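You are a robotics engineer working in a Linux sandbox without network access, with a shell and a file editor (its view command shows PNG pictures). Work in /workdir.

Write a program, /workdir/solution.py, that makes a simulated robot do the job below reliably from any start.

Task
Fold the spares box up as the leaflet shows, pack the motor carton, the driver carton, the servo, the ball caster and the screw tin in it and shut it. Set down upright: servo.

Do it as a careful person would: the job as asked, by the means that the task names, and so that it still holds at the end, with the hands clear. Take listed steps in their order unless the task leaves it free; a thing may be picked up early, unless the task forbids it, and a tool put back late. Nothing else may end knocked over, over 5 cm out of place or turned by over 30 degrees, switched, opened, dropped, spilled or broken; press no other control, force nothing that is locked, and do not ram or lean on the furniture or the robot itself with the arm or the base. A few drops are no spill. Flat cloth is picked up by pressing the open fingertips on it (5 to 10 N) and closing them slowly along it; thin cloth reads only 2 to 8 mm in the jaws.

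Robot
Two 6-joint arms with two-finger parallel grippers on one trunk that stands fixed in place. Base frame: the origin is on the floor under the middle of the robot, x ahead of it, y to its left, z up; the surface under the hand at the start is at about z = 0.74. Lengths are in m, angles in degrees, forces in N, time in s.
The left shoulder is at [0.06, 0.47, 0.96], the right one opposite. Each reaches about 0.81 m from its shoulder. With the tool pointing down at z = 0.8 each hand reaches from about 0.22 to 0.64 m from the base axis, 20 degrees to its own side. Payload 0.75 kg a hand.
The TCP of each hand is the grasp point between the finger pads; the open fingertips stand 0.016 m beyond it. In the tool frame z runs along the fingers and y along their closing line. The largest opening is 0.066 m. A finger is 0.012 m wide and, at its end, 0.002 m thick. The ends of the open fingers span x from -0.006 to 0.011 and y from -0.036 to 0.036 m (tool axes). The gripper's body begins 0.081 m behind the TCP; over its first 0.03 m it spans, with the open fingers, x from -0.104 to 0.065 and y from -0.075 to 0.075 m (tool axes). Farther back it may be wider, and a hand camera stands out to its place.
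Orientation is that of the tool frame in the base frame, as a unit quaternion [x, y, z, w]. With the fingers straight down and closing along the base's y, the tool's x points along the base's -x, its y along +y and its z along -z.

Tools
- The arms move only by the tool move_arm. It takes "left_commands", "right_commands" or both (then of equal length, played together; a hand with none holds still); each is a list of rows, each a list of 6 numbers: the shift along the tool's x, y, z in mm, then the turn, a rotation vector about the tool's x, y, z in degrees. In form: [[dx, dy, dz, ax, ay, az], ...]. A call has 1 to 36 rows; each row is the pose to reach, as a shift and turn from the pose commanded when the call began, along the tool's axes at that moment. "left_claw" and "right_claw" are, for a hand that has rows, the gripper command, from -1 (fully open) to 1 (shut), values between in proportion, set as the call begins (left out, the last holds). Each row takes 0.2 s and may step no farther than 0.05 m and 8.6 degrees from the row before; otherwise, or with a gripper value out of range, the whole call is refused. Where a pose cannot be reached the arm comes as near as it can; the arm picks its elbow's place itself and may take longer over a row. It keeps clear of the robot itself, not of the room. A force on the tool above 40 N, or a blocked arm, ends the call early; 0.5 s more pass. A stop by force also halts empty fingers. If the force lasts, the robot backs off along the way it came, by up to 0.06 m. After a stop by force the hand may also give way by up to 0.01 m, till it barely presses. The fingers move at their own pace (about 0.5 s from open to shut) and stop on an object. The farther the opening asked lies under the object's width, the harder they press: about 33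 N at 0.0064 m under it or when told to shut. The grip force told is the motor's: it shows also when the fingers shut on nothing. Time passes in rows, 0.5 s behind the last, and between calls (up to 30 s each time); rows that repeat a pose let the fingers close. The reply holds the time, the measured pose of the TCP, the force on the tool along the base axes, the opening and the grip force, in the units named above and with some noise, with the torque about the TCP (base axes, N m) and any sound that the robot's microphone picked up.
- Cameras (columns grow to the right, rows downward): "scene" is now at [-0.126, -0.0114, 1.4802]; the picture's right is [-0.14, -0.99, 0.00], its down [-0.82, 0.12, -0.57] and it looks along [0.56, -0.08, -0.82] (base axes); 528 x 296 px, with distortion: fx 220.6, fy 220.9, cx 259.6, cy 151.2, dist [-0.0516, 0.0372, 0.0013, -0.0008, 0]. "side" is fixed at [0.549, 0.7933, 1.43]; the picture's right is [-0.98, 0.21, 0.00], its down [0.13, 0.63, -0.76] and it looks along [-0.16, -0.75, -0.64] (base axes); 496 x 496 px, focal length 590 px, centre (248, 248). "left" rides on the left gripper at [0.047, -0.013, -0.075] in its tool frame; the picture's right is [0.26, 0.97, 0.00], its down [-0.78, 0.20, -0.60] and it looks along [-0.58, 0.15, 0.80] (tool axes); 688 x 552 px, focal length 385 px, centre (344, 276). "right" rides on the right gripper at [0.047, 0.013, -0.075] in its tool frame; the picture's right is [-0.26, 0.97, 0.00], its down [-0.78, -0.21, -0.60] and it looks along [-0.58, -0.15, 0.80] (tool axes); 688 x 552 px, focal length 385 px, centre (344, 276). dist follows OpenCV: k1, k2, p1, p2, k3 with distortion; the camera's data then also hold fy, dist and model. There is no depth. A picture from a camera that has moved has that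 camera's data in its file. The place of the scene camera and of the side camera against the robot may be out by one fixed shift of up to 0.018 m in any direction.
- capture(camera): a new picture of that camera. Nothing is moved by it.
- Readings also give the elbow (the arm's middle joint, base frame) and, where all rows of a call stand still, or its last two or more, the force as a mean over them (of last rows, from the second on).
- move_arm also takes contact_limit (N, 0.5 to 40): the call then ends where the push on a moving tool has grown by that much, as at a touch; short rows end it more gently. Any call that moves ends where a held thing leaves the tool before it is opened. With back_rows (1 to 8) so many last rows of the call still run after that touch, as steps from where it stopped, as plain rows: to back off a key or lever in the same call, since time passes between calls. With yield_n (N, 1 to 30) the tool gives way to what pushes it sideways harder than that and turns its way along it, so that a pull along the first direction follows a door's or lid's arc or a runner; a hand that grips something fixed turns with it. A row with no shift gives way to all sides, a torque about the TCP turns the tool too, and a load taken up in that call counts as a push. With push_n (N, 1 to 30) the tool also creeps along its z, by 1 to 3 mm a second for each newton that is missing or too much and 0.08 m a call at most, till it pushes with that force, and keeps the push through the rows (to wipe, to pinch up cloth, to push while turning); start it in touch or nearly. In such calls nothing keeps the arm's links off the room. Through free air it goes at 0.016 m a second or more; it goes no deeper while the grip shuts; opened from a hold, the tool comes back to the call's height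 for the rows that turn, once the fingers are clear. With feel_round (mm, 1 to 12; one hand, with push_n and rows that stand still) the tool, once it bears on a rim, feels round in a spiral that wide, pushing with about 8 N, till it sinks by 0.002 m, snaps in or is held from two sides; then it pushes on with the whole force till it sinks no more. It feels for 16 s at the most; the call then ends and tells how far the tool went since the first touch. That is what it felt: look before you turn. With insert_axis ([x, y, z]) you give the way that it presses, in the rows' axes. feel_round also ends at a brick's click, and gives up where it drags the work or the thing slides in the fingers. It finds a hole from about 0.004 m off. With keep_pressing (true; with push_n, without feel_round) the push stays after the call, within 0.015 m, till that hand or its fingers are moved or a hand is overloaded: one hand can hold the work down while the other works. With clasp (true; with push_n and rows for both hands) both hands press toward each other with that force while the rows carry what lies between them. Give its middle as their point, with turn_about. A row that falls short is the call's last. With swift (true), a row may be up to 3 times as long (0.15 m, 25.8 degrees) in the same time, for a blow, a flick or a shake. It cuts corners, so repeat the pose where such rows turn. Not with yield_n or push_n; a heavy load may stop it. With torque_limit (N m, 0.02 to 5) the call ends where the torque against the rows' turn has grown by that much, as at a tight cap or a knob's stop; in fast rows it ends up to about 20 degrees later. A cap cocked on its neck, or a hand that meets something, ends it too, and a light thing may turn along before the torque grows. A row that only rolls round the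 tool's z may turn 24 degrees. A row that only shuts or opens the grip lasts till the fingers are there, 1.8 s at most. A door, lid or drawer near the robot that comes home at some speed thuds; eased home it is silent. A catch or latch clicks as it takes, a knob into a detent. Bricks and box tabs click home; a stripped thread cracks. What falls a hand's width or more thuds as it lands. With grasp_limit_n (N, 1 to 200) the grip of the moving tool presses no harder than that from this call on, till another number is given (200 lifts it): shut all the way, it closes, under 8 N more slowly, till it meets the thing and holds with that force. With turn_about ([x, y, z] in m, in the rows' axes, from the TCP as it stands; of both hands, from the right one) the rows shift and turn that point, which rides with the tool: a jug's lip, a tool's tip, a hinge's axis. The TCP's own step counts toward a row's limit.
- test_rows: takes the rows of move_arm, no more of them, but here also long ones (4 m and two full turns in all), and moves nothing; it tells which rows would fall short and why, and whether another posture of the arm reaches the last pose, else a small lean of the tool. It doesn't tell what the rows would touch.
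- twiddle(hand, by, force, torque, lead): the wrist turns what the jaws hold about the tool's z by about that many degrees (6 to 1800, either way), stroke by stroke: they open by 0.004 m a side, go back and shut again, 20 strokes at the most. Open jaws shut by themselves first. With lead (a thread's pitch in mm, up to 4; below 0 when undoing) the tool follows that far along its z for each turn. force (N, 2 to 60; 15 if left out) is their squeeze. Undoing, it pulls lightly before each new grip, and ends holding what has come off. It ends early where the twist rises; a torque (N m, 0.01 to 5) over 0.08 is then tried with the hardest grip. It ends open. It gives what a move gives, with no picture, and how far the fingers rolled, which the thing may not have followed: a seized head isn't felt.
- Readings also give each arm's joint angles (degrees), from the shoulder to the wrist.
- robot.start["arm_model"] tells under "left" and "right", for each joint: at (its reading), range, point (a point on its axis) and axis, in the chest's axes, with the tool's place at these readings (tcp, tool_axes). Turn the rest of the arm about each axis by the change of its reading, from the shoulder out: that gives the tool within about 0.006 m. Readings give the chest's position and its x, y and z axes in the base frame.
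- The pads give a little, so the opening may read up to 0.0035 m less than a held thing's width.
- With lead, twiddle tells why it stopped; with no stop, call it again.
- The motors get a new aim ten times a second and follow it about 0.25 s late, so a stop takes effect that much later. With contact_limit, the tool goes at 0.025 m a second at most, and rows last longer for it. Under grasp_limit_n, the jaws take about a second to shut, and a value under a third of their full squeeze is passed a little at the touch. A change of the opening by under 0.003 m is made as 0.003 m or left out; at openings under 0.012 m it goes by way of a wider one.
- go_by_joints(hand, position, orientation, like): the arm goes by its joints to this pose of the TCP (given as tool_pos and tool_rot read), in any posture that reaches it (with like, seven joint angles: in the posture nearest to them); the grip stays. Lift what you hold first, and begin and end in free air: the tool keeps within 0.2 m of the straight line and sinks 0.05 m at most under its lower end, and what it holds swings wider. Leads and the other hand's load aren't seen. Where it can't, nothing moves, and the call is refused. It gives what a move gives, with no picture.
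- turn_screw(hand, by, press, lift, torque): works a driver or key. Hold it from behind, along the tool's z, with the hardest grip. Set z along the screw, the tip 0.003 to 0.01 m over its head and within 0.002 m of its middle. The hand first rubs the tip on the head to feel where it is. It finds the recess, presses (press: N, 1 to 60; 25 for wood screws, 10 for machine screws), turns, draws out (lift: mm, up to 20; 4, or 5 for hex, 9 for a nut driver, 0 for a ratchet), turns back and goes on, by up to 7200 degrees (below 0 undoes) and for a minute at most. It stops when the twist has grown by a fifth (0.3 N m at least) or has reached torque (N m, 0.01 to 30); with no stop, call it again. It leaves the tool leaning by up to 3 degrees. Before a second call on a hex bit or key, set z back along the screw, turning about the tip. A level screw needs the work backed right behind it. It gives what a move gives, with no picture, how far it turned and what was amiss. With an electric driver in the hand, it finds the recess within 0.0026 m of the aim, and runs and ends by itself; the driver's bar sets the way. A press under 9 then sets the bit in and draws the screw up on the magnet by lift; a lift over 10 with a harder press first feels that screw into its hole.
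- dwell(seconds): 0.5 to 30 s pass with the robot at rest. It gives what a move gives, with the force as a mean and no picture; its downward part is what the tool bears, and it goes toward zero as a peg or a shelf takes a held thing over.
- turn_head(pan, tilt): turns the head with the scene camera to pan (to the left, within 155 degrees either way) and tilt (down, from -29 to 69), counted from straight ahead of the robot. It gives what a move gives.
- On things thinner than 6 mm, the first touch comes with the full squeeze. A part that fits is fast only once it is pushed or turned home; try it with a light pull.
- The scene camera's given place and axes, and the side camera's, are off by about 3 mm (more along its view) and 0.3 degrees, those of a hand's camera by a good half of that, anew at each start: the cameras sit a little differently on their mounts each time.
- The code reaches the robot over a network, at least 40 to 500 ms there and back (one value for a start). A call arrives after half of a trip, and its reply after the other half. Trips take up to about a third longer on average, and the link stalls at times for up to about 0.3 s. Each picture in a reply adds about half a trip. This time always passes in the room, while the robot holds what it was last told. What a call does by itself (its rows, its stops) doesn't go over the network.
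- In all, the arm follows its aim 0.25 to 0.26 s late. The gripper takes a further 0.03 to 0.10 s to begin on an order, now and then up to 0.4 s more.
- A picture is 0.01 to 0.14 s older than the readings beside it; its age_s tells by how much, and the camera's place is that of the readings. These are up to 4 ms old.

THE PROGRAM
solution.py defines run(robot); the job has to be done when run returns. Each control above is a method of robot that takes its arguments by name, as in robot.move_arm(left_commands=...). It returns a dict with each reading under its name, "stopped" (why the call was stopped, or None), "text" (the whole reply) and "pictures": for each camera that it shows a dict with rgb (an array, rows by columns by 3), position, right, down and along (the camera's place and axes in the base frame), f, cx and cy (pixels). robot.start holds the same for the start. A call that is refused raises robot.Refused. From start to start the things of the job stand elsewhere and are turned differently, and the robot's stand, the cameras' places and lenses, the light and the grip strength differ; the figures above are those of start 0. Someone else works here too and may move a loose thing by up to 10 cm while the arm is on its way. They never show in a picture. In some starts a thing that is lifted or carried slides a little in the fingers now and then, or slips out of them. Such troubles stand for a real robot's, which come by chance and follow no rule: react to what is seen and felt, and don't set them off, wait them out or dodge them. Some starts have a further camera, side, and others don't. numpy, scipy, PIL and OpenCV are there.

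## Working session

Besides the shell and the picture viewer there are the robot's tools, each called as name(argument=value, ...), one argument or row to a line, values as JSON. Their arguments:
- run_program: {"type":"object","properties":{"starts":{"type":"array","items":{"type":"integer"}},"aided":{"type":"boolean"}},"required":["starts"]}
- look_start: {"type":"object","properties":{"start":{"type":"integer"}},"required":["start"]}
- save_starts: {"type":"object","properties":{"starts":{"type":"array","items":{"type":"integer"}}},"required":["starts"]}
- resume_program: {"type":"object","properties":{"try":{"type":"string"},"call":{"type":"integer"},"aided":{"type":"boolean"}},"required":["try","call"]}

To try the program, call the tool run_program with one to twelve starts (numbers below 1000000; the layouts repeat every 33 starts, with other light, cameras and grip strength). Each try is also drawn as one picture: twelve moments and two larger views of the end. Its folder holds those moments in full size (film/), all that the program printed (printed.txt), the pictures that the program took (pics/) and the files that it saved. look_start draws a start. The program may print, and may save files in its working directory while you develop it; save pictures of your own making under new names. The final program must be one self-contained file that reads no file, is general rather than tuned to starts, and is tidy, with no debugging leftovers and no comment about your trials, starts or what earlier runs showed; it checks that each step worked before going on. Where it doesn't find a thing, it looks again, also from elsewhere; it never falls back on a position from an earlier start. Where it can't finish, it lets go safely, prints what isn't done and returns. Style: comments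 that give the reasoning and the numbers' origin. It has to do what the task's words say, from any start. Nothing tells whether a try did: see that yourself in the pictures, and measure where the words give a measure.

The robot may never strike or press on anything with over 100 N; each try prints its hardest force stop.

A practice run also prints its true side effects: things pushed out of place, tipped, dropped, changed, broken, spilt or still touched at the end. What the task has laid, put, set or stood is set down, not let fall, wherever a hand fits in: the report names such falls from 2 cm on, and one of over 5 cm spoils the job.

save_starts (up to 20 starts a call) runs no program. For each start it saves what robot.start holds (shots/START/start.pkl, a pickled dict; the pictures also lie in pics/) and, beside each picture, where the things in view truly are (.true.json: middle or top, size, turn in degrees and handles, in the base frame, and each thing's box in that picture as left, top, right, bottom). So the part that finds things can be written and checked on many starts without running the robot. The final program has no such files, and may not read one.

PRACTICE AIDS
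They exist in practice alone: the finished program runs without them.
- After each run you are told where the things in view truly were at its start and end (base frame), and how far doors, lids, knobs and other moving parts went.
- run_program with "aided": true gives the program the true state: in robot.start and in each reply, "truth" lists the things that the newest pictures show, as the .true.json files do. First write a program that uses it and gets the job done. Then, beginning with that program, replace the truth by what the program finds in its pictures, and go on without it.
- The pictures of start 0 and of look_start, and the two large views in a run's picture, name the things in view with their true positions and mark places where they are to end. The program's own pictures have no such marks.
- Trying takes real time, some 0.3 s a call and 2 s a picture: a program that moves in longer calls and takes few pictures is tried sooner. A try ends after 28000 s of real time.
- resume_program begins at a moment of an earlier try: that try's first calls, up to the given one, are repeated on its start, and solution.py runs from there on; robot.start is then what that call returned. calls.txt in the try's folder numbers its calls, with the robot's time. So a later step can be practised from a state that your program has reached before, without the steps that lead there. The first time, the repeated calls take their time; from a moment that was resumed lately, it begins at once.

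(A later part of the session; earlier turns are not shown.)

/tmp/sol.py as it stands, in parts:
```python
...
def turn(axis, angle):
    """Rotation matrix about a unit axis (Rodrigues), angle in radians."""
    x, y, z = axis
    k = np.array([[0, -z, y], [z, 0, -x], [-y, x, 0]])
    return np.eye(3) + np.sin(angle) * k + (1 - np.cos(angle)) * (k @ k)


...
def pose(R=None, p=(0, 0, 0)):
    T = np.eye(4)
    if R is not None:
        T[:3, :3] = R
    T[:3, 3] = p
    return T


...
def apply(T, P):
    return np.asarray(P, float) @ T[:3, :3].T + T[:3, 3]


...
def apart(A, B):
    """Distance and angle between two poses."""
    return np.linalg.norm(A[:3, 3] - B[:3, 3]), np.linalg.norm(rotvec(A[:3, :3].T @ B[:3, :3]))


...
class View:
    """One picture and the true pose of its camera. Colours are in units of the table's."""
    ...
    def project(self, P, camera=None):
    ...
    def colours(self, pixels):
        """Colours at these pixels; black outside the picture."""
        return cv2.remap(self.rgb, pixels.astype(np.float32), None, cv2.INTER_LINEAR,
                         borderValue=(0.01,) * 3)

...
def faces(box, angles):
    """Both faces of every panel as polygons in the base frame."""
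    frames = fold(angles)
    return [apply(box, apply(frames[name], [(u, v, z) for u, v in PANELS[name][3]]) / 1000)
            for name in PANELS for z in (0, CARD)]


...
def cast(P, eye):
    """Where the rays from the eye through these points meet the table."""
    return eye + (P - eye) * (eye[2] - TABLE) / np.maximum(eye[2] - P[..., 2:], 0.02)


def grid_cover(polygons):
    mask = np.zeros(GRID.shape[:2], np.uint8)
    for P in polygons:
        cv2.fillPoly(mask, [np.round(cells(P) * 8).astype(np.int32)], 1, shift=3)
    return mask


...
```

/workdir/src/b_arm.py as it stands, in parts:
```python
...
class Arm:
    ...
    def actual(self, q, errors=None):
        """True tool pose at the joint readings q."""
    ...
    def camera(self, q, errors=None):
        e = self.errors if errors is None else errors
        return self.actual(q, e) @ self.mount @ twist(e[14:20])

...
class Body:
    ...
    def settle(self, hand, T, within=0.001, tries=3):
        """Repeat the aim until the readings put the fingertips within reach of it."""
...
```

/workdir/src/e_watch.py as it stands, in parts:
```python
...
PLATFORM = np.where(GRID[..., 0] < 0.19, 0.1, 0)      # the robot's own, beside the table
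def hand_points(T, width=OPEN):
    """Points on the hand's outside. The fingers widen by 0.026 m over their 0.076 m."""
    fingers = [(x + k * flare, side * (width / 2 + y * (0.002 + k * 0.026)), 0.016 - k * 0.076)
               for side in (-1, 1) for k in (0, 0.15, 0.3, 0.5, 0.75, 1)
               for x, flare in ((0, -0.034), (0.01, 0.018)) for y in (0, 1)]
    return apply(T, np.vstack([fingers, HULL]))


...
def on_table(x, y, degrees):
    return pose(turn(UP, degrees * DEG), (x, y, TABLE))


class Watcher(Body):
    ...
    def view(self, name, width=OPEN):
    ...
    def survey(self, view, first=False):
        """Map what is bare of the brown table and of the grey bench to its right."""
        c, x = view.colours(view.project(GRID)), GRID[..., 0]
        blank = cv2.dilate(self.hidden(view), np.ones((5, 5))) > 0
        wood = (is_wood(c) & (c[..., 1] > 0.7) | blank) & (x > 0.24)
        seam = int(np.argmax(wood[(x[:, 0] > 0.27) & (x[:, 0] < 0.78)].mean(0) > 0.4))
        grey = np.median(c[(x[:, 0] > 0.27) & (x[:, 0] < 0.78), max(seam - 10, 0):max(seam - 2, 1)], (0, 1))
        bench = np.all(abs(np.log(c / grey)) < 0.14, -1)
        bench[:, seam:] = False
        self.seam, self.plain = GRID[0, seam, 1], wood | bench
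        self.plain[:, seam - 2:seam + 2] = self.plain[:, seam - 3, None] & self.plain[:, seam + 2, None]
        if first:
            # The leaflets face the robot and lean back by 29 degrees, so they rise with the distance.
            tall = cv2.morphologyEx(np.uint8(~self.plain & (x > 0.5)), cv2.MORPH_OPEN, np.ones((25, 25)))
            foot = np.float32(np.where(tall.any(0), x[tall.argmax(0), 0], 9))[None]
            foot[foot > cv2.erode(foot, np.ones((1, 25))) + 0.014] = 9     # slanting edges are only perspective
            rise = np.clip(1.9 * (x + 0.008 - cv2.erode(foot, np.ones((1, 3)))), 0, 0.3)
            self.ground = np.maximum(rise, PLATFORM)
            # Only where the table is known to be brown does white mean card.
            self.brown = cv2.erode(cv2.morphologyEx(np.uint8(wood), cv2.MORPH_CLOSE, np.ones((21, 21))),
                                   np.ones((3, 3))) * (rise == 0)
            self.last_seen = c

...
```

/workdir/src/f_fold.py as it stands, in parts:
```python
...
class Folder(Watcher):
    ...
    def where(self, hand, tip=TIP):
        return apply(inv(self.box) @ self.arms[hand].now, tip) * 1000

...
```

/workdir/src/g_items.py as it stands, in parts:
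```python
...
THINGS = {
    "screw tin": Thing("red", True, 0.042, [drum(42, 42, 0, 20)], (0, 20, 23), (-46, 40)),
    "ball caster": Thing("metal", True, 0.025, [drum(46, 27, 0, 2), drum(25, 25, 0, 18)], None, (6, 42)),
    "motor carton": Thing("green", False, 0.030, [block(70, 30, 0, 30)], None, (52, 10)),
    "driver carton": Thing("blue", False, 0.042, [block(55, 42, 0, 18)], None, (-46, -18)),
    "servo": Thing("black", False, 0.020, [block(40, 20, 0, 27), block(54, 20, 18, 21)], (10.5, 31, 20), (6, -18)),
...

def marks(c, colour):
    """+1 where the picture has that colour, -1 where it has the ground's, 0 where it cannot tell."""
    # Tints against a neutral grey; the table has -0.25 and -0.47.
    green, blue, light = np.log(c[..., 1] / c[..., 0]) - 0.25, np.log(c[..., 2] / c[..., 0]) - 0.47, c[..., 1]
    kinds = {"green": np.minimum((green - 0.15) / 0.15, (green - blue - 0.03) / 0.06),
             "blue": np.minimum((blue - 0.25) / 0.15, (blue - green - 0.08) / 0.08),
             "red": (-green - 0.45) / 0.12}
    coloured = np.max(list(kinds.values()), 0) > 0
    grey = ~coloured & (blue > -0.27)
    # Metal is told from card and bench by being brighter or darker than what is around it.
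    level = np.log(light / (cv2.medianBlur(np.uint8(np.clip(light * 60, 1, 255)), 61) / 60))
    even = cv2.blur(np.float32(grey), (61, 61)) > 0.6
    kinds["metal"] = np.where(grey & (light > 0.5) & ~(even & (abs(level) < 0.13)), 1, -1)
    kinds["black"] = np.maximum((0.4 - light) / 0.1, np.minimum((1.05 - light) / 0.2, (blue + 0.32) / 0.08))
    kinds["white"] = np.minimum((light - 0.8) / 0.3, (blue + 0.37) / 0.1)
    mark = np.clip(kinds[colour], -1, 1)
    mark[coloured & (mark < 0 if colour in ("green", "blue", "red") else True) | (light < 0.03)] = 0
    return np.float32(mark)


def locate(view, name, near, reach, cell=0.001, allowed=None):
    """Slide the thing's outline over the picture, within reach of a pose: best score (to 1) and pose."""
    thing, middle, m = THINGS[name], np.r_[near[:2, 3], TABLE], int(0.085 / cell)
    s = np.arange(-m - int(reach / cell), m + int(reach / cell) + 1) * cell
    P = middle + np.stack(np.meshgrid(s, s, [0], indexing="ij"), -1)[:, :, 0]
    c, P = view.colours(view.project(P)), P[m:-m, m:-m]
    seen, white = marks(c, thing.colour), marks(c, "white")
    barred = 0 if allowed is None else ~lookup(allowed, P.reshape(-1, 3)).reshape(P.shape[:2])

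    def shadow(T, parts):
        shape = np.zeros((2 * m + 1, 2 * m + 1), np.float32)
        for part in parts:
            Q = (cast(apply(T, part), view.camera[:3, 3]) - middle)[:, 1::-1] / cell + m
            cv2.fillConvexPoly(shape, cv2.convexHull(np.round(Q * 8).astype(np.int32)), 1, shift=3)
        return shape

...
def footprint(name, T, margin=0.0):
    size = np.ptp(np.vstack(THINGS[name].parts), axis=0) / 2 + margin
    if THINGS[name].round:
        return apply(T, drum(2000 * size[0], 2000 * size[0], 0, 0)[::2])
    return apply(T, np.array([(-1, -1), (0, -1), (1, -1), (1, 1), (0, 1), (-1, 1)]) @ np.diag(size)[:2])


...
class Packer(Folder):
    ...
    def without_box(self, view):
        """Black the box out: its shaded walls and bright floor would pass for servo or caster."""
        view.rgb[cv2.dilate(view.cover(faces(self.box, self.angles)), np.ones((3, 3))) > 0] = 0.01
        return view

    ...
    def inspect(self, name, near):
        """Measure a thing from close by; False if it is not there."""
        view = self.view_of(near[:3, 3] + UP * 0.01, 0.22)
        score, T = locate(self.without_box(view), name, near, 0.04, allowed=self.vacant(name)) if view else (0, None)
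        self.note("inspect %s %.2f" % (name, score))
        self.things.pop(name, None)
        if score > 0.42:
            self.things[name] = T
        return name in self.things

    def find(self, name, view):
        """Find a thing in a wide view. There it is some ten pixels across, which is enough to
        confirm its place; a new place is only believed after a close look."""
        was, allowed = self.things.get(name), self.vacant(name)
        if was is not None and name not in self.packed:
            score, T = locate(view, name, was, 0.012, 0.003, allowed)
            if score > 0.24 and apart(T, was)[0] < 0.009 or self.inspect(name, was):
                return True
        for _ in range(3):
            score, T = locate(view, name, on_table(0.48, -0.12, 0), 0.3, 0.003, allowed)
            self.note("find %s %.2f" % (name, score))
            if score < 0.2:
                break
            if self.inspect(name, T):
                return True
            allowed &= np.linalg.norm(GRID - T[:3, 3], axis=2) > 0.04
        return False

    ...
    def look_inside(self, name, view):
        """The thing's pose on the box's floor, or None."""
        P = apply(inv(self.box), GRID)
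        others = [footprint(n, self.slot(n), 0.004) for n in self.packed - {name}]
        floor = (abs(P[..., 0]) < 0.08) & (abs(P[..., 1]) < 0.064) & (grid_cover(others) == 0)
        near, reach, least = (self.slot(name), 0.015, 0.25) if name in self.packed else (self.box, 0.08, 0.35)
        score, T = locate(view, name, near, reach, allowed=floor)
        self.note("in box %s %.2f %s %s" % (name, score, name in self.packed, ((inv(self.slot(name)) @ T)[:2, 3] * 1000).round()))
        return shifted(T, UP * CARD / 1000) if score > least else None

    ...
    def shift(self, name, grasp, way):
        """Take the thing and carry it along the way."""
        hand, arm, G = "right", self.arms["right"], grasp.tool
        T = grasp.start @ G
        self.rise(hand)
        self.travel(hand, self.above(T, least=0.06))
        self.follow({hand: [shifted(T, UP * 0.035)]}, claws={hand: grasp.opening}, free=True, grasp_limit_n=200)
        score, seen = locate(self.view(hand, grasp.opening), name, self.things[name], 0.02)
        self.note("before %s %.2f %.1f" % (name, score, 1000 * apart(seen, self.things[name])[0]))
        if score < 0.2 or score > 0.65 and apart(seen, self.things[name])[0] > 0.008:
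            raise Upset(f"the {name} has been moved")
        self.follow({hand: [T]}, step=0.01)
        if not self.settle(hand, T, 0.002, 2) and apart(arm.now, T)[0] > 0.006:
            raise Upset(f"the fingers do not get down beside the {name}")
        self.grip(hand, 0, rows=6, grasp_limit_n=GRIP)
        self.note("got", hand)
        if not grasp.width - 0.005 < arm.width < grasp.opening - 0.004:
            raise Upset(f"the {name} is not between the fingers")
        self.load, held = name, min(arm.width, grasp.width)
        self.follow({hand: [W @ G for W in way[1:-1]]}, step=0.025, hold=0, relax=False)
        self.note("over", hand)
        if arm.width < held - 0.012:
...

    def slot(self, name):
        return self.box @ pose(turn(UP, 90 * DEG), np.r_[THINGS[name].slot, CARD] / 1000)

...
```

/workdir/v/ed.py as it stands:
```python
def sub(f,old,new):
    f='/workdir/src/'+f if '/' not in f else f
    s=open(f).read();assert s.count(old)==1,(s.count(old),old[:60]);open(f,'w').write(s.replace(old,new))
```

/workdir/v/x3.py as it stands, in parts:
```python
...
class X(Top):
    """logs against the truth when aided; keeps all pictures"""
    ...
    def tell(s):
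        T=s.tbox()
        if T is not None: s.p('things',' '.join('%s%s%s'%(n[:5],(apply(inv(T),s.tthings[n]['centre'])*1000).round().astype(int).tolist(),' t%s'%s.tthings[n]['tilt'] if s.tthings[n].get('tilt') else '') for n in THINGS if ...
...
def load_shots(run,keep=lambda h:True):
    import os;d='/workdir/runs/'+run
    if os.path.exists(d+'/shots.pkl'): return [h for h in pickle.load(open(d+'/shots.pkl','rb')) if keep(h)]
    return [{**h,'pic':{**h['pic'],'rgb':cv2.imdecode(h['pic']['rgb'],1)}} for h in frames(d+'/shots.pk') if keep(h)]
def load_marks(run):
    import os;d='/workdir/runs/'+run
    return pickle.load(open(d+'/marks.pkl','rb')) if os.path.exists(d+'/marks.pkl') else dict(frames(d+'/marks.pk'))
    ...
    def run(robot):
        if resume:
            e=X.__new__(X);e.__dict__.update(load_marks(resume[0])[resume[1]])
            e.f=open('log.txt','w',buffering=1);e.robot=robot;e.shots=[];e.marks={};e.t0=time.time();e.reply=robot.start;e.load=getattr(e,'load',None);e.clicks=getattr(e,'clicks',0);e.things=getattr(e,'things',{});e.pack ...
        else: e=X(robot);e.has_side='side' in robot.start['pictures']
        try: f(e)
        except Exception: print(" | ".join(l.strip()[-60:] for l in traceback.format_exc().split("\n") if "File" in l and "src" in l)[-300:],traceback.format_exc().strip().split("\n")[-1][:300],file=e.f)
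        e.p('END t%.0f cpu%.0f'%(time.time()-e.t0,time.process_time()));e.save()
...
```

View /workdir/pics/t.png

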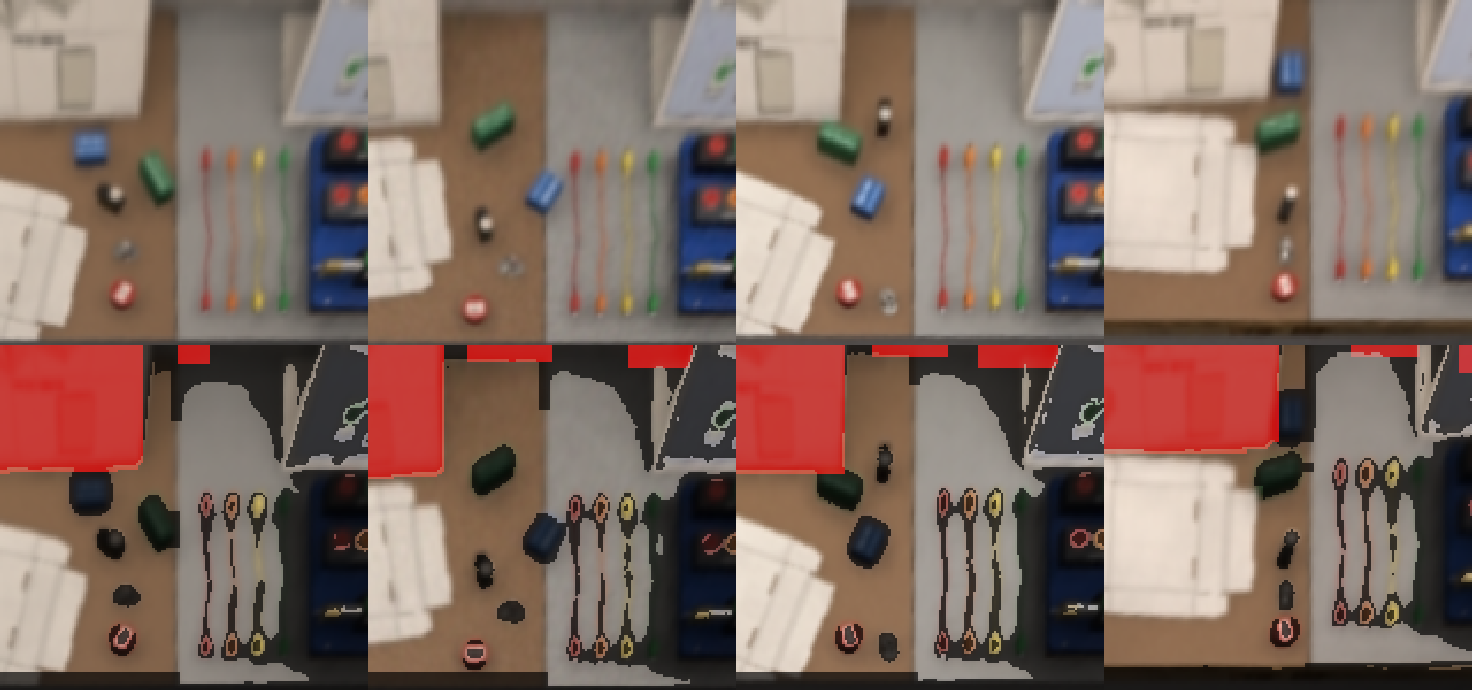

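```bash
cd /workdir/v; cat > /tmp/e1.py <<'EOF'
from ed import sub
sub('e_watch.py','''        bench = np.all(abs(np.log(c / grey)) < 0.14, -1)
        bench[:, seam:] = False
        self.seam, self.plain = GRID[0, seam, 1], wood | bench
''','''        shade = np.log(c / grey)
        bench = (np.ptp(shade, axis=2) < 0.1) & (abs(shade[..., 1]) < 0.2)
        wood[:, :seam] = bench[:, seam:] = False
        self.seam, self.plain = GRID[0, seam, 1], wood | bench
''')
sub('e_watch.py','''            self.ground = np.maximum(rise, PLATFORM)
''','''            # Farther on the bench stand someone else's things, which are all kept clear of.
            self.ground = np.maximum(np.where(GRID[..., 1] < self.seam - 0.18, np.maximum(self.ground, 0.05), rise), PLATFORM)
''')
sub('g_items.py','''def marks(c, colour):''','''def marks(c, colour, bench):''')
sub('g_items.py','''    kinds["black"] = np.maximum((0.4 - light) / 0.1, np.minimum((1.05 - light) / 0.2, (blue + 0.32) / 0.08))
''','''    # The servo's top may shine grey, which sets it off from the table but not from the bench.
    sheen = np.where(bench, (-0.45 - level) / 0.15, (1.05 - light) / 0.2)
    kinds["black"] = np.maximum((0.4 - light) / 0.1, np.minimum(sheen, (blue + 0.32) / 0.08))
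''')
sub('g_items.py','''def locate(view, name, near, reach, cell=0.001, allowed=None):''','''def locate(view, name, near, reach, seam, cell=0.001, allowed=None):''')
sub('g_items.py','''    c, P = view.colours(view.project(P)), P[m:-m, m:-m]
    seen, white = marks(c, thing.colour), marks(c, "white")
''','''    seen, white = (marks(view.colours(view.project(P)), c, P[..., 1] < seam + 0.004) for c in (thing.colour, "white"))
    P = P[m:-m, m:-m]
''')
sub('g_items.py','name, near, 0.04, allowed','name, near, 0.04, self.seam, allowed')
sub('g_items.py','was, 0.012, 0.003','was, 0.012, self.seam, 0.003')
sub('g_items.py','0.3, 0.003, allowed','0.3, self.seam, 0.003, allowed')
sub('g_items.py','near, reach, allowed=floor','near, reach, self.seam, allowed=floor')
sub('g_items.py','self.things[name], 0.02)\n        self.note','self.things[name], 0.02, self.seam)\n        self.note')
sub('g_items.py','''        if not self.settle(hand, T, 0.002, 2) and apart(arm.now, T)[0] > 0.006:
''','''        if not self.settle(hand, T, 0.002, 2) and apply(arm.now, TIP)[2] > apply(T, TIP)[2] + 0.008:
''')
EOF
python /tmp/e1.py
cat > t_conf2.py <<'EOF'
"""servo/caster scores in close views: true place and best false place"""
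from x3 import *
import collections,re
R=collections.defaultdict(list)
def one(run):
    out=[]
    calls={int(l.split()[0]):l for l in open('/workdir/runs/%s/log.txt'%run) if ' inspect ' in l}
    M=load_marks(run)
    if not M: return out
    e=X.__new__(X);e.__dict__.update(M[min(M)]);seen=set()
    for s in load_shots(run,lambda h:h['n'] in calls):
        name=[k for k in THINGS if k in calls[s['n']]][0]
        key=(name,tuple(s['camera'][:3,3].round(2)))
        if key in seen or name not in ('servo','ball caster'): continue
        seen.add(key)
        e.box,e.angles=s['box'],s['angles'];v=e.without_box(View(s['pic'],s['camera']))
        if name not in s['things']: continue
        t=s['things'][name];T=e.gauge@on_table(*t['centre'][:2],t['yaw']);px=v.project(T[:3,3])
        if np.all((px>60)&(px<(620,490))):
            sc,F=locate(v,name,T,0.015,e.seam);out.append((name,'true-bench' if T[1,3]<e.seam+0.01 else 'true',round(float(sc),2),run[-3:],s['n'],round(1000*apart(F,T)[0])))
        c=cast(apply(v.camera,[0,0,0.1]),v.camera[:3,3])
        allowed=(e.ground==0)&(GRID[...,0]>0.24)&(GRID[...,1]>e.seam-0.18)&(grid_cover(faces(e.box,e.angles))==0)
        for k in THINGS:
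            if k in s['things']: allowed&=np.linalg.norm(GRID[...,:2]-apply(e.gauge,s['things'][k]['centre'])[:2],axis=2)>0.04
        sc,F=locate(v,name,on_table(*c[:2],0),0.09,e.seam,allowed=allowed);out.append((name,'false',round(float(sc),2),run[-3:],s['n'],F[:2,3].round(2).tolist()))
    return out
from multiprocessing import Pool
for o in Pool(2).map(one,sys.argv[1:]):
    for r in o: R[r[:2]].append(r[2:])
for k in sorted(R):
    r=sorted(R[k],reverse=k[1]=='false');print(k,len(r),r[:7],'median',r[len(r)//2][0])
EOF
time python t_conf2.py $(cd ../runs; ls -d 058* 059*)
```

```text
Traceback (most recent call last):
  File "/tmp/e1.py", line 1, in <module>
    from ed import sub
ModuleNotFoundError: No module named 'ed'
/workdir/src/g_items.py:76: RuntimeWarning: invalid value encountered in divide
  score = score + cv2.matchTemplate(seen, shape / shape.sum() - ring / ring.sum(), cv2.TM_CCORR) / 2
/workdir/src/g_items.py:76: RuntimeWarning: invalid value encountered in divide
  score = score + cv2.matchTemplate(seen, shape / shape.sum() - ring / ring.sum(), cv2.TM_CCORR) / 2
multiprocessing.pool.RemoteTraceback: 
"""
Traceback (most recent call last):
  File "/workdir/v/t_conf2.py", line 20, in one
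    sc,F=locate(v,name,T,0.015,e.seam);out.append((name,'true-bench' if T[1,3]<e.seam+0.01 else 'true',round(float(sc),2),run[-3:],s['n'],round(1000*apart(F,T)[0])))
         ~~~~~~^^^^^^^^^^^^^^^^^^^^^^^
  File "/workdir/src/g_items.py", line 78, in locate
    found.append((score[at], pose(T[:3, :3], P[at])))
                                             ~^^^^
IndexError: index 0 is out of bounds for axis 0 with size 0
"""

The above exception was the direct cause of the following exception:

Traceback (most recent call last):
  File "/workdir/v/t_conf2.py", line 28, in <module>
    for o in Pool(2).map(one,sys.argv[1:]):
             ~~~~~~~~~~~^^^^^^^^^^^^^^^^^^
IndexError: index 0 is out of bounds for axis 0 with size 0

real	0m2.247s
user	0m2.608s
sys	0m0.735s
```

```bash
cd /workdir/v; export PYTHONPATH=/workdir/v; python /tmp/e1.py && time python t_conf2.py $(cd ../runs; ls -d 058* 059*)
```

```text
Traceback (most recent call last):
  File "/workdir/v/t_conf2.py", line 2, in <module>
    from x3 import *
  File "/workdir/v/x3.py", line 1, in <module>
    from chk import *
  File "/workdir/v/chk.py", line 1, in <module>
    from dev import *
  File "/workdir/v/dev.py", line 3, in <module>
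    for f in sorted(glob.glob('/workdir/src/[a-z]_*.py')): exec(compile(open(f).read(),f,'exec'))
                                                           ~~~~^^^^^^^^^^^^^^^^^^^^^^^^^^^^^^^^^^
  File "/workdir/src/a_head.py", line 7, in <module>
    import cv2
ModuleNotFoundError: No module named 'cv2'

real	0m0.149s
user	0m0.205s
sys	0m0.015s
```

```bash
cd /workdir/v; time python t_conf2.py $(cd ../runs; ls -d 058* 059*)
```

```text
('ball caster', 'false') 46 [(0.69, '110', 681, [0.36, -0.16]), (0.58, 't99', 675, [0.47, -0.24]), (0.56, '108', 616, [0.41, -0.15]), (0.52, '111', 436, [0.72, -0.4]), (0.51, '120', 723, [0.48, -0.19]), (0.49, '111', 103, [0.58, -0.28]), (0.45, '111', 320, [0.58, -0.33])] median 0.24
('ball caster', 'true') 36 [(0.79, '106', 90, 2), (0.83, '116', 93, 2), (0.83, '117', 83, 3), (0.83, '117', 88, 2), (0.84, '106', 647, 1), (0.84, '120', 115, 2), (0.84, '120', 723, 2)] median 0.9
('ball caster', 'true-bench') 3 [(0.49, '110', 681, 1), (0.57, '108', 616, 5), (0.75, '111', 97, 3)] median 0.57
('servo', 'false') 56 [(0.45, '118', 971, [0.59, -0.3]), (0.45, '118', 117, [0.58, -0.31]), (0.45, '118', 93, [0.58, -0.31]), (0.43, '113', 696, [0.5, -0.28]), (0.43, '113', 90, [0.49, -0.28]), (0.43, '102', 681, [0.47, -0.29]), (0.42, '110', 775, [0.64, -0.18])] median 0.21
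('servo', 'true') 36 [(0.43, '102', 80, 1), (0.55, '116', 90, 1), (0.65, '117', 124, 4), (0.66, '117', 80, 4), (0.69, '114', 87, 1), (0.71, '100', 743, 1), (0.72, '120', 86, 1)] median 0.78
('servo', 'true-bench') 11 [(0.67, '120', 841, 4), (0.7, '120', 823, 4), (0.7, '120', 870, 5), (0.75, '102', 681, 4), (0.76, '120', 837, 4), (0.76, '120', 855, 4), (0.77, '106', 717, 1)] median 0.76
real	0m38.092s
user	1m4.637s
sys	0m1.704s
```

```bash
cd /workdir/v; cat show.py; cat > t_mark.py <<'EOF'
"""RUN:call:name:x:y -> rectified picture and marks"""
from x3 import *
tiles=[]
for a in sys.argv[1:]:
    run,n,name,x,y=a.split(':');run=glob.glob('/workdir/runs/%s_start%s'%tuple(run.split('_')))[0].split('/')[-1];name=[k for k in THINGS if name in k][0]
    M=load_marks(run);e=X.__new__(X);e.__dict__.update(M[min(M)]);s=load_shots(run,lambda h:h['n']==int(n))[0]
    e.box,e.angles=s['box'],s['angles'];v=e.without_box(View(s['pic'],s['camera']))
    if not x: x,y=apply(e.gauge,s['things'][name]['centre'])[:2]
    g=np.arange(-100,101)*.001;P=np.array([float(x),float(y),TABLE])+np.stack(np.meshgrid(g,g,[0],indexing='ij'),-1)[:,:,0]
    c=v.colours(v.project(P));m=marks(c,THINGS[name].colour,P[...,1]<e.seam+.004)
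    tiles.append(np.vstack([np.uint8(np.clip(c[...,::-1]*(70,95,125),0,255))[::-1,::-1],np.uint8(127+127*m)[::-1,::-1,None].repeat(3,2)]))
cv2.imwrite('/workdir/pics/t.png',np.hstack(tiles))
EOF
python t_mark.py 058_102:80:servo:: 059_116:90:servo:: 059_118:93:servo:0.58:-0.31 059_113:90:servo:0.49:-0.28 058_110:681:caster:0.36:-0.16 058_99:675:caster:0.47:-0.24 058_108:616:caster:0.41:-0.15 059_120:723:caster:0.48:-0.19
```

```text
"""show.py RUN:call[:x,y,size] ... -> pics/t.png"""
from x3 import *
tiles=[]
for a in sys.argv[1:]:
    run,n,*c=a.split(':');S=load_shots(run,lambda h:h['n']<=int(n) and h['n']>int(n)-4)[-1];im=S['pic']['rgb']
    if c: x,y,w=map(int,c[0].split(','));im=im[max(y-w,0):y+w,max(x-w,0):x+w]
    im=cv2.resize(im,(int(400*im.shape[1]/im.shape[0]),400)).copy();cv2.putText(im,'%s:%d'%(run[-3:],S['n']),(4,16),0,.6,(255,255,0),2);tiles.append(im)
W=1500;rows=[[]]
for t in tiles:
    if sum(x.shape[1] for x in rows[-1])+t.shape[1]>W: rows.append([])
    rows[-1].append(t)
rows=[np.hstack(r) for r in rows];w=max(r.shape[1] for r in rows)
cv2.imwrite('/workdir/pics/t.png',np.vstack([np.pad(r,((0,0),(0,w-r.shape[1]),(0,0))) for r in rows])[...,::-1])
```

View /workdir/pics/t.png

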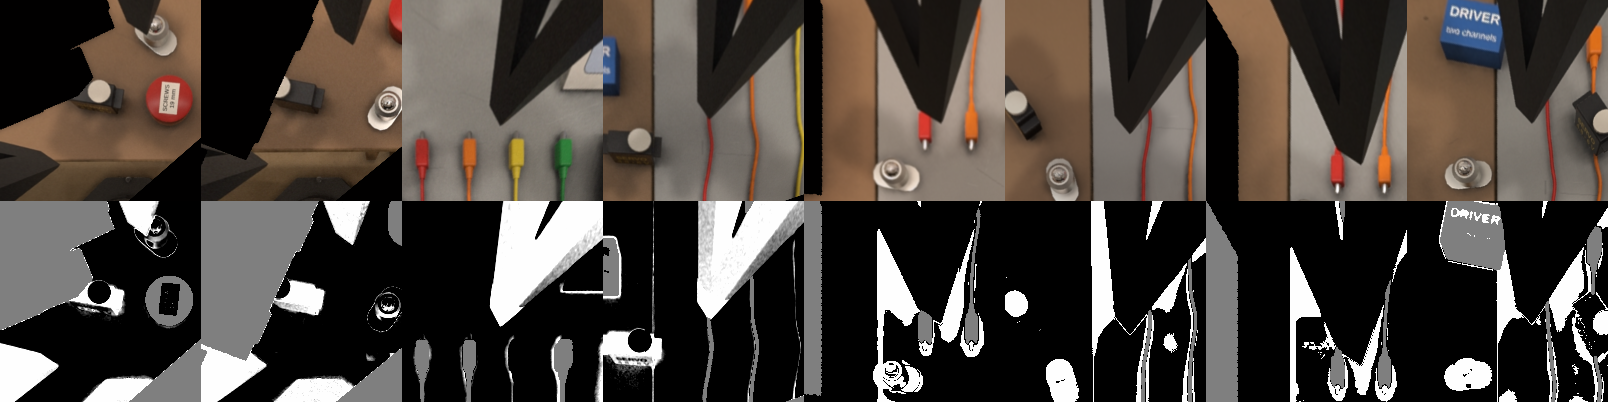

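```bash
cd /workdir/v; cat >> x3.py <<'EOF'

def replay(e,s):
    """the View that the program made of a kept shot"""
    v=View(s['pic'],s['camera'])
    if s['cam'] in HANDS:
        arm=e.arms[s['cam']];fingers=hand_points(arm.actual(s['q'][s['cam']]),s['w'][s['cam']])[:-len(HULL)].reshape(2,-1,3)
        for f in fingers: cv2.fillConvexPoly(v.rgb,cv2.convexHull(v.project(f).round().astype(np.int32)),(0.01,)*3)
    return v
EOF
sed -i "s/e.without_box(View(s\['pic'\],s\['camera'\]))/e.without_box(replay(e,s))/" t_conf2.py t_mark.py; python t_conf2.py $(cd ../runs; ls -d 058* 059*)
```

```text
('ball caster', 'false') 46 [(0.56, '110', 681, [0.36, -0.16]), (0.53, '108', 616, [0.38, -0.16]), (0.52, '111', 436, [0.72, -0.4]), (0.51, 't99', 675, [0.45, -0.24]), (0.5, '120', 723, [0.47, -0.19]), (0.49, '111', 103, [0.58, -0.28]), (0.44, '111', 320, [0.58, -0.33])] median 0.27
('ball caster', 'true') 36 [(0.79, '106', 90, 2), (0.83, '116', 93, 2), (0.83, '117', 83, 3), (0.83, '117', 88, 2), (0.84, '106', 647, 1), (0.84, '120', 115, 2), (0.84, '120', 723, 2)] median 0.9
('ball caster', 'true-bench') 3 [(0.49, '110', 681, 1), (0.57, '108', 616, 5), (0.75, '111', 97, 2)] median 0.57
('servo', 'false') 56 [(0.31, '110', 753, [0.69, -0.15]), (0.29, '120', 870, [0.48, -0.25]), (0.29, '120', 855, [0.52, -0.22]), (0.29, '120', 841, [0.48, -0.25]), (0.29, '120', 823, [0.53, -0.22]), (0.28, '120', 837, [0.52, -0.22]), (0.26, '118', 971, [0.52, -0.28])] median 0.1
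('servo', 'true') 36 [(0.43, '102', 80, 1), (0.55, '116', 90, 1), (0.65, '117', 124, 4), (0.66, '117', 80, 4), (0.69, '114', 87, 1), (0.71, '100', 743, 1), (0.72, '120', 86, 1)] median 0.78
('servo', 'true-bench') 11 [(0.67, '120', 841, 4), (0.7, '120', 823, 4), (0.7, '120', 870, 5), (0.75, '102', 681, 4), (0.76, '120', 837, 4), (0.76, '120', 855, 4), (0.77, '106', 717, 1)] median 0.76
```

```bash
cd /workdir/v; cat > e.py <<'EOF'
from ed import sub
sub('g_items.py','''def marks(c, colour, bench):
    """+1 where the picture has that colour, -1 where it has the ground's, 0 where it cannot tell."""''','''def marks(c, colour, pale):
    """+1 where the picture has that colour, -1 where it has the ground's, 0 where it cannot tell.

    The ground is the brown table, or `pale`: the grey bench or the box's floor.
    """''')
sub('g_items.py','''    grey = ~coloured & (blue > -0.27)
    # Metal is told from card and bench by being brighter or darker than what is around it.
    level = np.log(light / (cv2.medianBlur(np.uint8(np.clip(light * 60, 1, 255)), 61) / 60))
    even = cv2.blur(np.float32(grey), (61, 61)) > 0.6
    kinds["metal"] = np.where(grey & (light > 0.5) & ~(even & (abs(level) < 0.13)), 1, -1)
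    # The servo's top may shine grey, which sets it off from the table but not from the bench.
    sheen = np.where(bench, (-0.45 - level) / 0.15, (1.05 - light) / 0.2)
''','''    grey = ~coloured & (blue > -0.27) & (light > 0.5)
    # Metal, and the servo's shiny top, are told from pale ground by their brightness against it.
    around = np.where(grey & pale, light, np.median(light[grey & pale]) if np.any(grey & pale) else 1)
    level = np.log(light / (cv2.medianBlur(np.uint8(np.clip(around * 60, 1, 255)), 61) / 60))
    kinds["metal"] = np.where(grey & ~(pale & (abs(level) < 0.13)), 1, -1)
    sheen = np.minimum((1.05 - light) / 0.2, np.where(pale, (-0.45 - level) / 0.15, 1))
''')
sub('g_items.py','''P[..., 1] < seam + 0.004) for c in (thing.colour, "white"))''','''pale) for c in (thing.colour, "white"))''')
sub('g_items.py','''    seen, white = (marks(''','''    pale = (P[..., 1] < seam + 0.004) | (near[2, 3] > TABLE + 0.001)
    seen, white = (marks(''')
sub('g_items.py','''else (self.box, 0.08, 0.35)''','''else (self.slot(), 0.08, 0.35)''')
sub('g_items.py','''    def slot(self, name):
        return self.box @ pose(turn(UP, 90 * DEG), np.r_[THINGS[name].slot, CARD] / 1000)''','''    def slot(self, name=None):
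        """That thing's place in the box, or else the middle of the box's floor."""
        return self.box @ pose(turn(UP, 90 * DEG), np.r_[THINGS[name].slot if name else (0, 0), CARD] / 1000)''')
EOF
python e.py; python t_conf2.py $(cd ../runs; ls -d 058* 059*)
cat > t_in.py <<'EOF'
"""in-box scores: old (log) against new"""
from x3 import *
import collections,re
def one(run):
    out=[];calls=collections.defaultdict(list)
    for l in open('/workdir/runs/%s/log.txt'%run):
        m=re.match(r'(\d+) in box (.*?) (-?\d\.\d\d) True',l)
        if m: calls[int(m[1])].append((m[2],float(m[3])))
    M=load_marks(run)
    if not calls: return out
    e=X.__new__(X);e.__dict__.update(M[min(M)])
    for s in load_shots(run,lambda h:h['n'] in calls):
        e.box,e.angles=s['box'],s['angles'];v=replay(e,s)
        for name,old in calls[s['n']]:
            if name in('servo','ball caster'): out.append((name,old,round(float(locate(v,name,e.slot(name),0.015,e.seam)[0]),2),'in'))
        for name in ('servo','ball caster'):
            if name not in dict(calls[s['n']]):
                P=apply(inv(e.box),GRID);floor=(abs(P[...,0])<.08)&(abs(P[...,1])<.064)&(grid_cover([footprint(n,e.slot(n),.004) for n,_ in calls[s['n']]])==0)
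                out.append((name,0,round(float(locate(v,name,e.slot(),0.08,e.seam,allowed=floor)[0]),2),'out'))
    return out
from multiprocessing import Pool
R=collections.defaultdict(list)
for o in Pool(2).map(one,sys.argv[1:]):
    for r in o: R[r[0],r[3]].append(r[1:3])
for k in sorted(R): a=np.array(R[k]);print(k,len(a),'old',np.percentile(a[:,0],[0,10,50,90,100]).round(2),'new',np.percentile(a[:,1],[0,10,50,90,100]).round(2))
EOF
python t_in.py $(cd ../runs; ls -d 059*)
```

```text
('ball caster', 'false') 46 [(0.6, '110', 681, [0.36, -0.15]), (0.59, '111', 103, [0.58, -0.28]), (0.55, '111', 320, [0.58, -0.33]), (0.52, '111', 436, [0.72, -0.4]), (0.52, '108', 616, [0.38, -0.16]), (0.51, '111', 421, [0.57, -0.28]), (0.5, '111', 97, [0.34, -0.28])] median 0.26
('ball caster', 'true') 36 [(0.79, '106', 90, 2), (0.82, '120', 723, 2), (0.83, '116', 93, 2), (0.83, '117', 83, 3), (0.83, '117', 88, 2), (0.84, '106', 647, 1), (0.84, '120', 115, 2)] median 0.9
('ball caster', 'true-bench') 3 [(0.57, '110', 681, 2), (0.68, '108', 616, 4), (0.77, '111', 97, 2)] median 0.68
('servo', 'false') 56 [(0.3, '120', 855, [0.52, -0.23]), (0.3, '120', 837, [0.52, -0.23]), (0.3, '120', 823, [0.53, -0.22]), (0.3, '110', 753, [0.69, -0.15]), (0.29, '120', 870, [0.53, -0.23]), (0.29, '120', 841, [0.48, -0.25]), (0.28, '118', 93, [0.52, -0.23])] median 0.1
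('servo', 'true') 36 [(0.43, '102', 80, 1), (0.55, '116', 90, 1), (0.65, '117', 124, 4), (0.66, '117', 80, 4), (0.69, '114', 87, 1), (0.71, '100', 743, 1), (0.72, '120', 86, 1)] median 0.78
('servo', 'true-bench') 11 [(0.7, '120', 841, 5), (0.7, '120', 870, 5), (0.71, '120', 823, 5), (0.73, '102', 681, 3), (0.75, '110', 753, 4), (0.77, '106', 717, 1), (0.77, '117', 141, 4)] median 0.77
('ball caster', 'in') 85 old [0.26 0.42 0.49 0.61 0.62] new [0.31 0.42 0.49 0.62 0.64]
('ball caster', 'out') 9 old [0. 0. 0. 0. 0.] new [0.36 0.38 0.4  0.45 0.47]
('servo', 'in') 17 old [0.48 0.55 0.64 0.65 0.65] new [0.54 0.64 0.83 0.83 0.9 ]
('servo', 'out') 77 old [0. 0. 0. 0. 0.] new [0.16 0.2  0.22 0.32 0.33]
```

```bash
cd /workdir/v; sed -i "s/sys.argv\[1:\]:\n    run,n/&/" t_mark.py; python t_mark.py 058_110:681:caster:0.36:-0.15 059_111:103:caster:0.58:-0.28 059_111:320:caster:0.58:-0.33 058_108:616:caster:0.38:-0.16 059_111:97:caster:0.34:-0.28 058_110:681:caster:: 058_108:616:caster:: 059_111:97:caster::
```

```text
(no output)
```

View /workdir/pics/t.png

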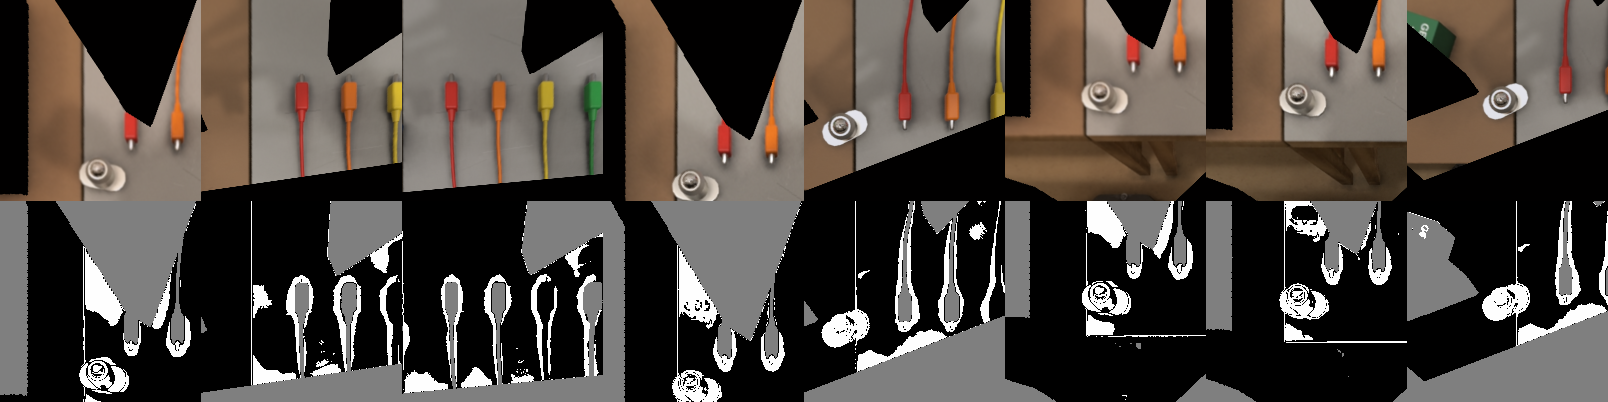

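```bash
cd /workdir/v; cat > e.py <<'EOF'
from ed import sub
sub('g_items.py','''    around = np.where(grey & pale, light, np.median(light[grey & pale]) if np.any(grey & pale) else 1)
''','''    known = np.float32(grey & pale) + 1e-4
    around = np.where(grey & pale, light, cv2.blur(light * known, (41, 41)) / cv2.blur(known, (41, 41)))
''')
sub('g_items.py','''(abs(level) < 0.13))''','''(level > -0.19) & (level < 0.13))''')
EOF
python e.py; python t_conf2.py $(cd ../runs; ls -d 058* 059*); python t_in.py $(cd ../runs; ls -d 059*)
```

```text
('ball caster', 'false') 46 [(0.44, '111', 103, [0.58, -0.28]), (0.41, '119', 614, [0.48, -0.18]), (0.41, '119', 94, [0.48, -0.18]), (0.41, '111', 436, [0.72, -0.4]), (0.4, '111', 97, [0.34, -0.28]), (0.39, '112', 94, [0.48, -0.1]), (0.38, '111', 421, [0.58, -0.28])] median 0.26
('ball caster', 'true') 36 [(0.79, '106', 90, 2), (0.82, '120', 723, 2), (0.83, '116', 93, 2), (0.83, '117', 83, 3), (0.83, '117', 88, 2), (0.84, '106', 647, 1), (0.84, '120', 115, 2)] median 0.9
('ball caster', 'true-bench') 3 [(0.61, '110', 681, 1), (0.65, '108', 616, 4), (0.76, '111', 97, 2)] median 0.65
('servo', 'false') 56 [(0.32, '110', 753, [0.69, -0.15]), (0.29, '120', 870, [0.48, -0.25]), (0.29, '120', 855, [0.52, -0.22]), (0.29, '120', 841, [0.48, -0.25]), (0.29, '120', 837, [0.52, -0.22]), (0.29, '120', 823, [0.53, -0.22]), (0.26, '118', 971, [0.52, -0.28])] median 0.1
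('servo', 'true') 36 [(0.43, '102', 80, 1), (0.55, '116', 90, 1), (0.65, '117', 124, 4), (0.66, '117', 80, 4), (0.69, '114', 87, 1), (0.71, '100', 743, 1), (0.72, '120', 86, 1)] median 0.78
('servo', 'true-bench') 11 [(0.7, '120', 841, 5), (0.71, '120', 823, 5), (0.71, '120', 870, 5), (0.72, '109', 687, 2), (0.73, '102', 681, 4), (0.77, '106', 717, 1), (0.77, '117', 141, 4)] median 0.77
('ball caster', 'in') 85 old [0.26 0.42 0.49 0.61 0.62] new [0.32 0.39 0.49 0.6  0.62]
('ball caster', 'out') 9 old [0. 0. 0. 0. 0.] new [0.34 0.35 0.41 0.47 0.49]
('servo', 'in') 17 old [0.48 0.55 0.64 0.65 0.65] new [0.53 0.62 0.79 0.8  0.87]
('servo', 'out') 77 old [0. 0. 0. 0. 0.] new [0.16 0.18 0.22 0.23 0.25]
```

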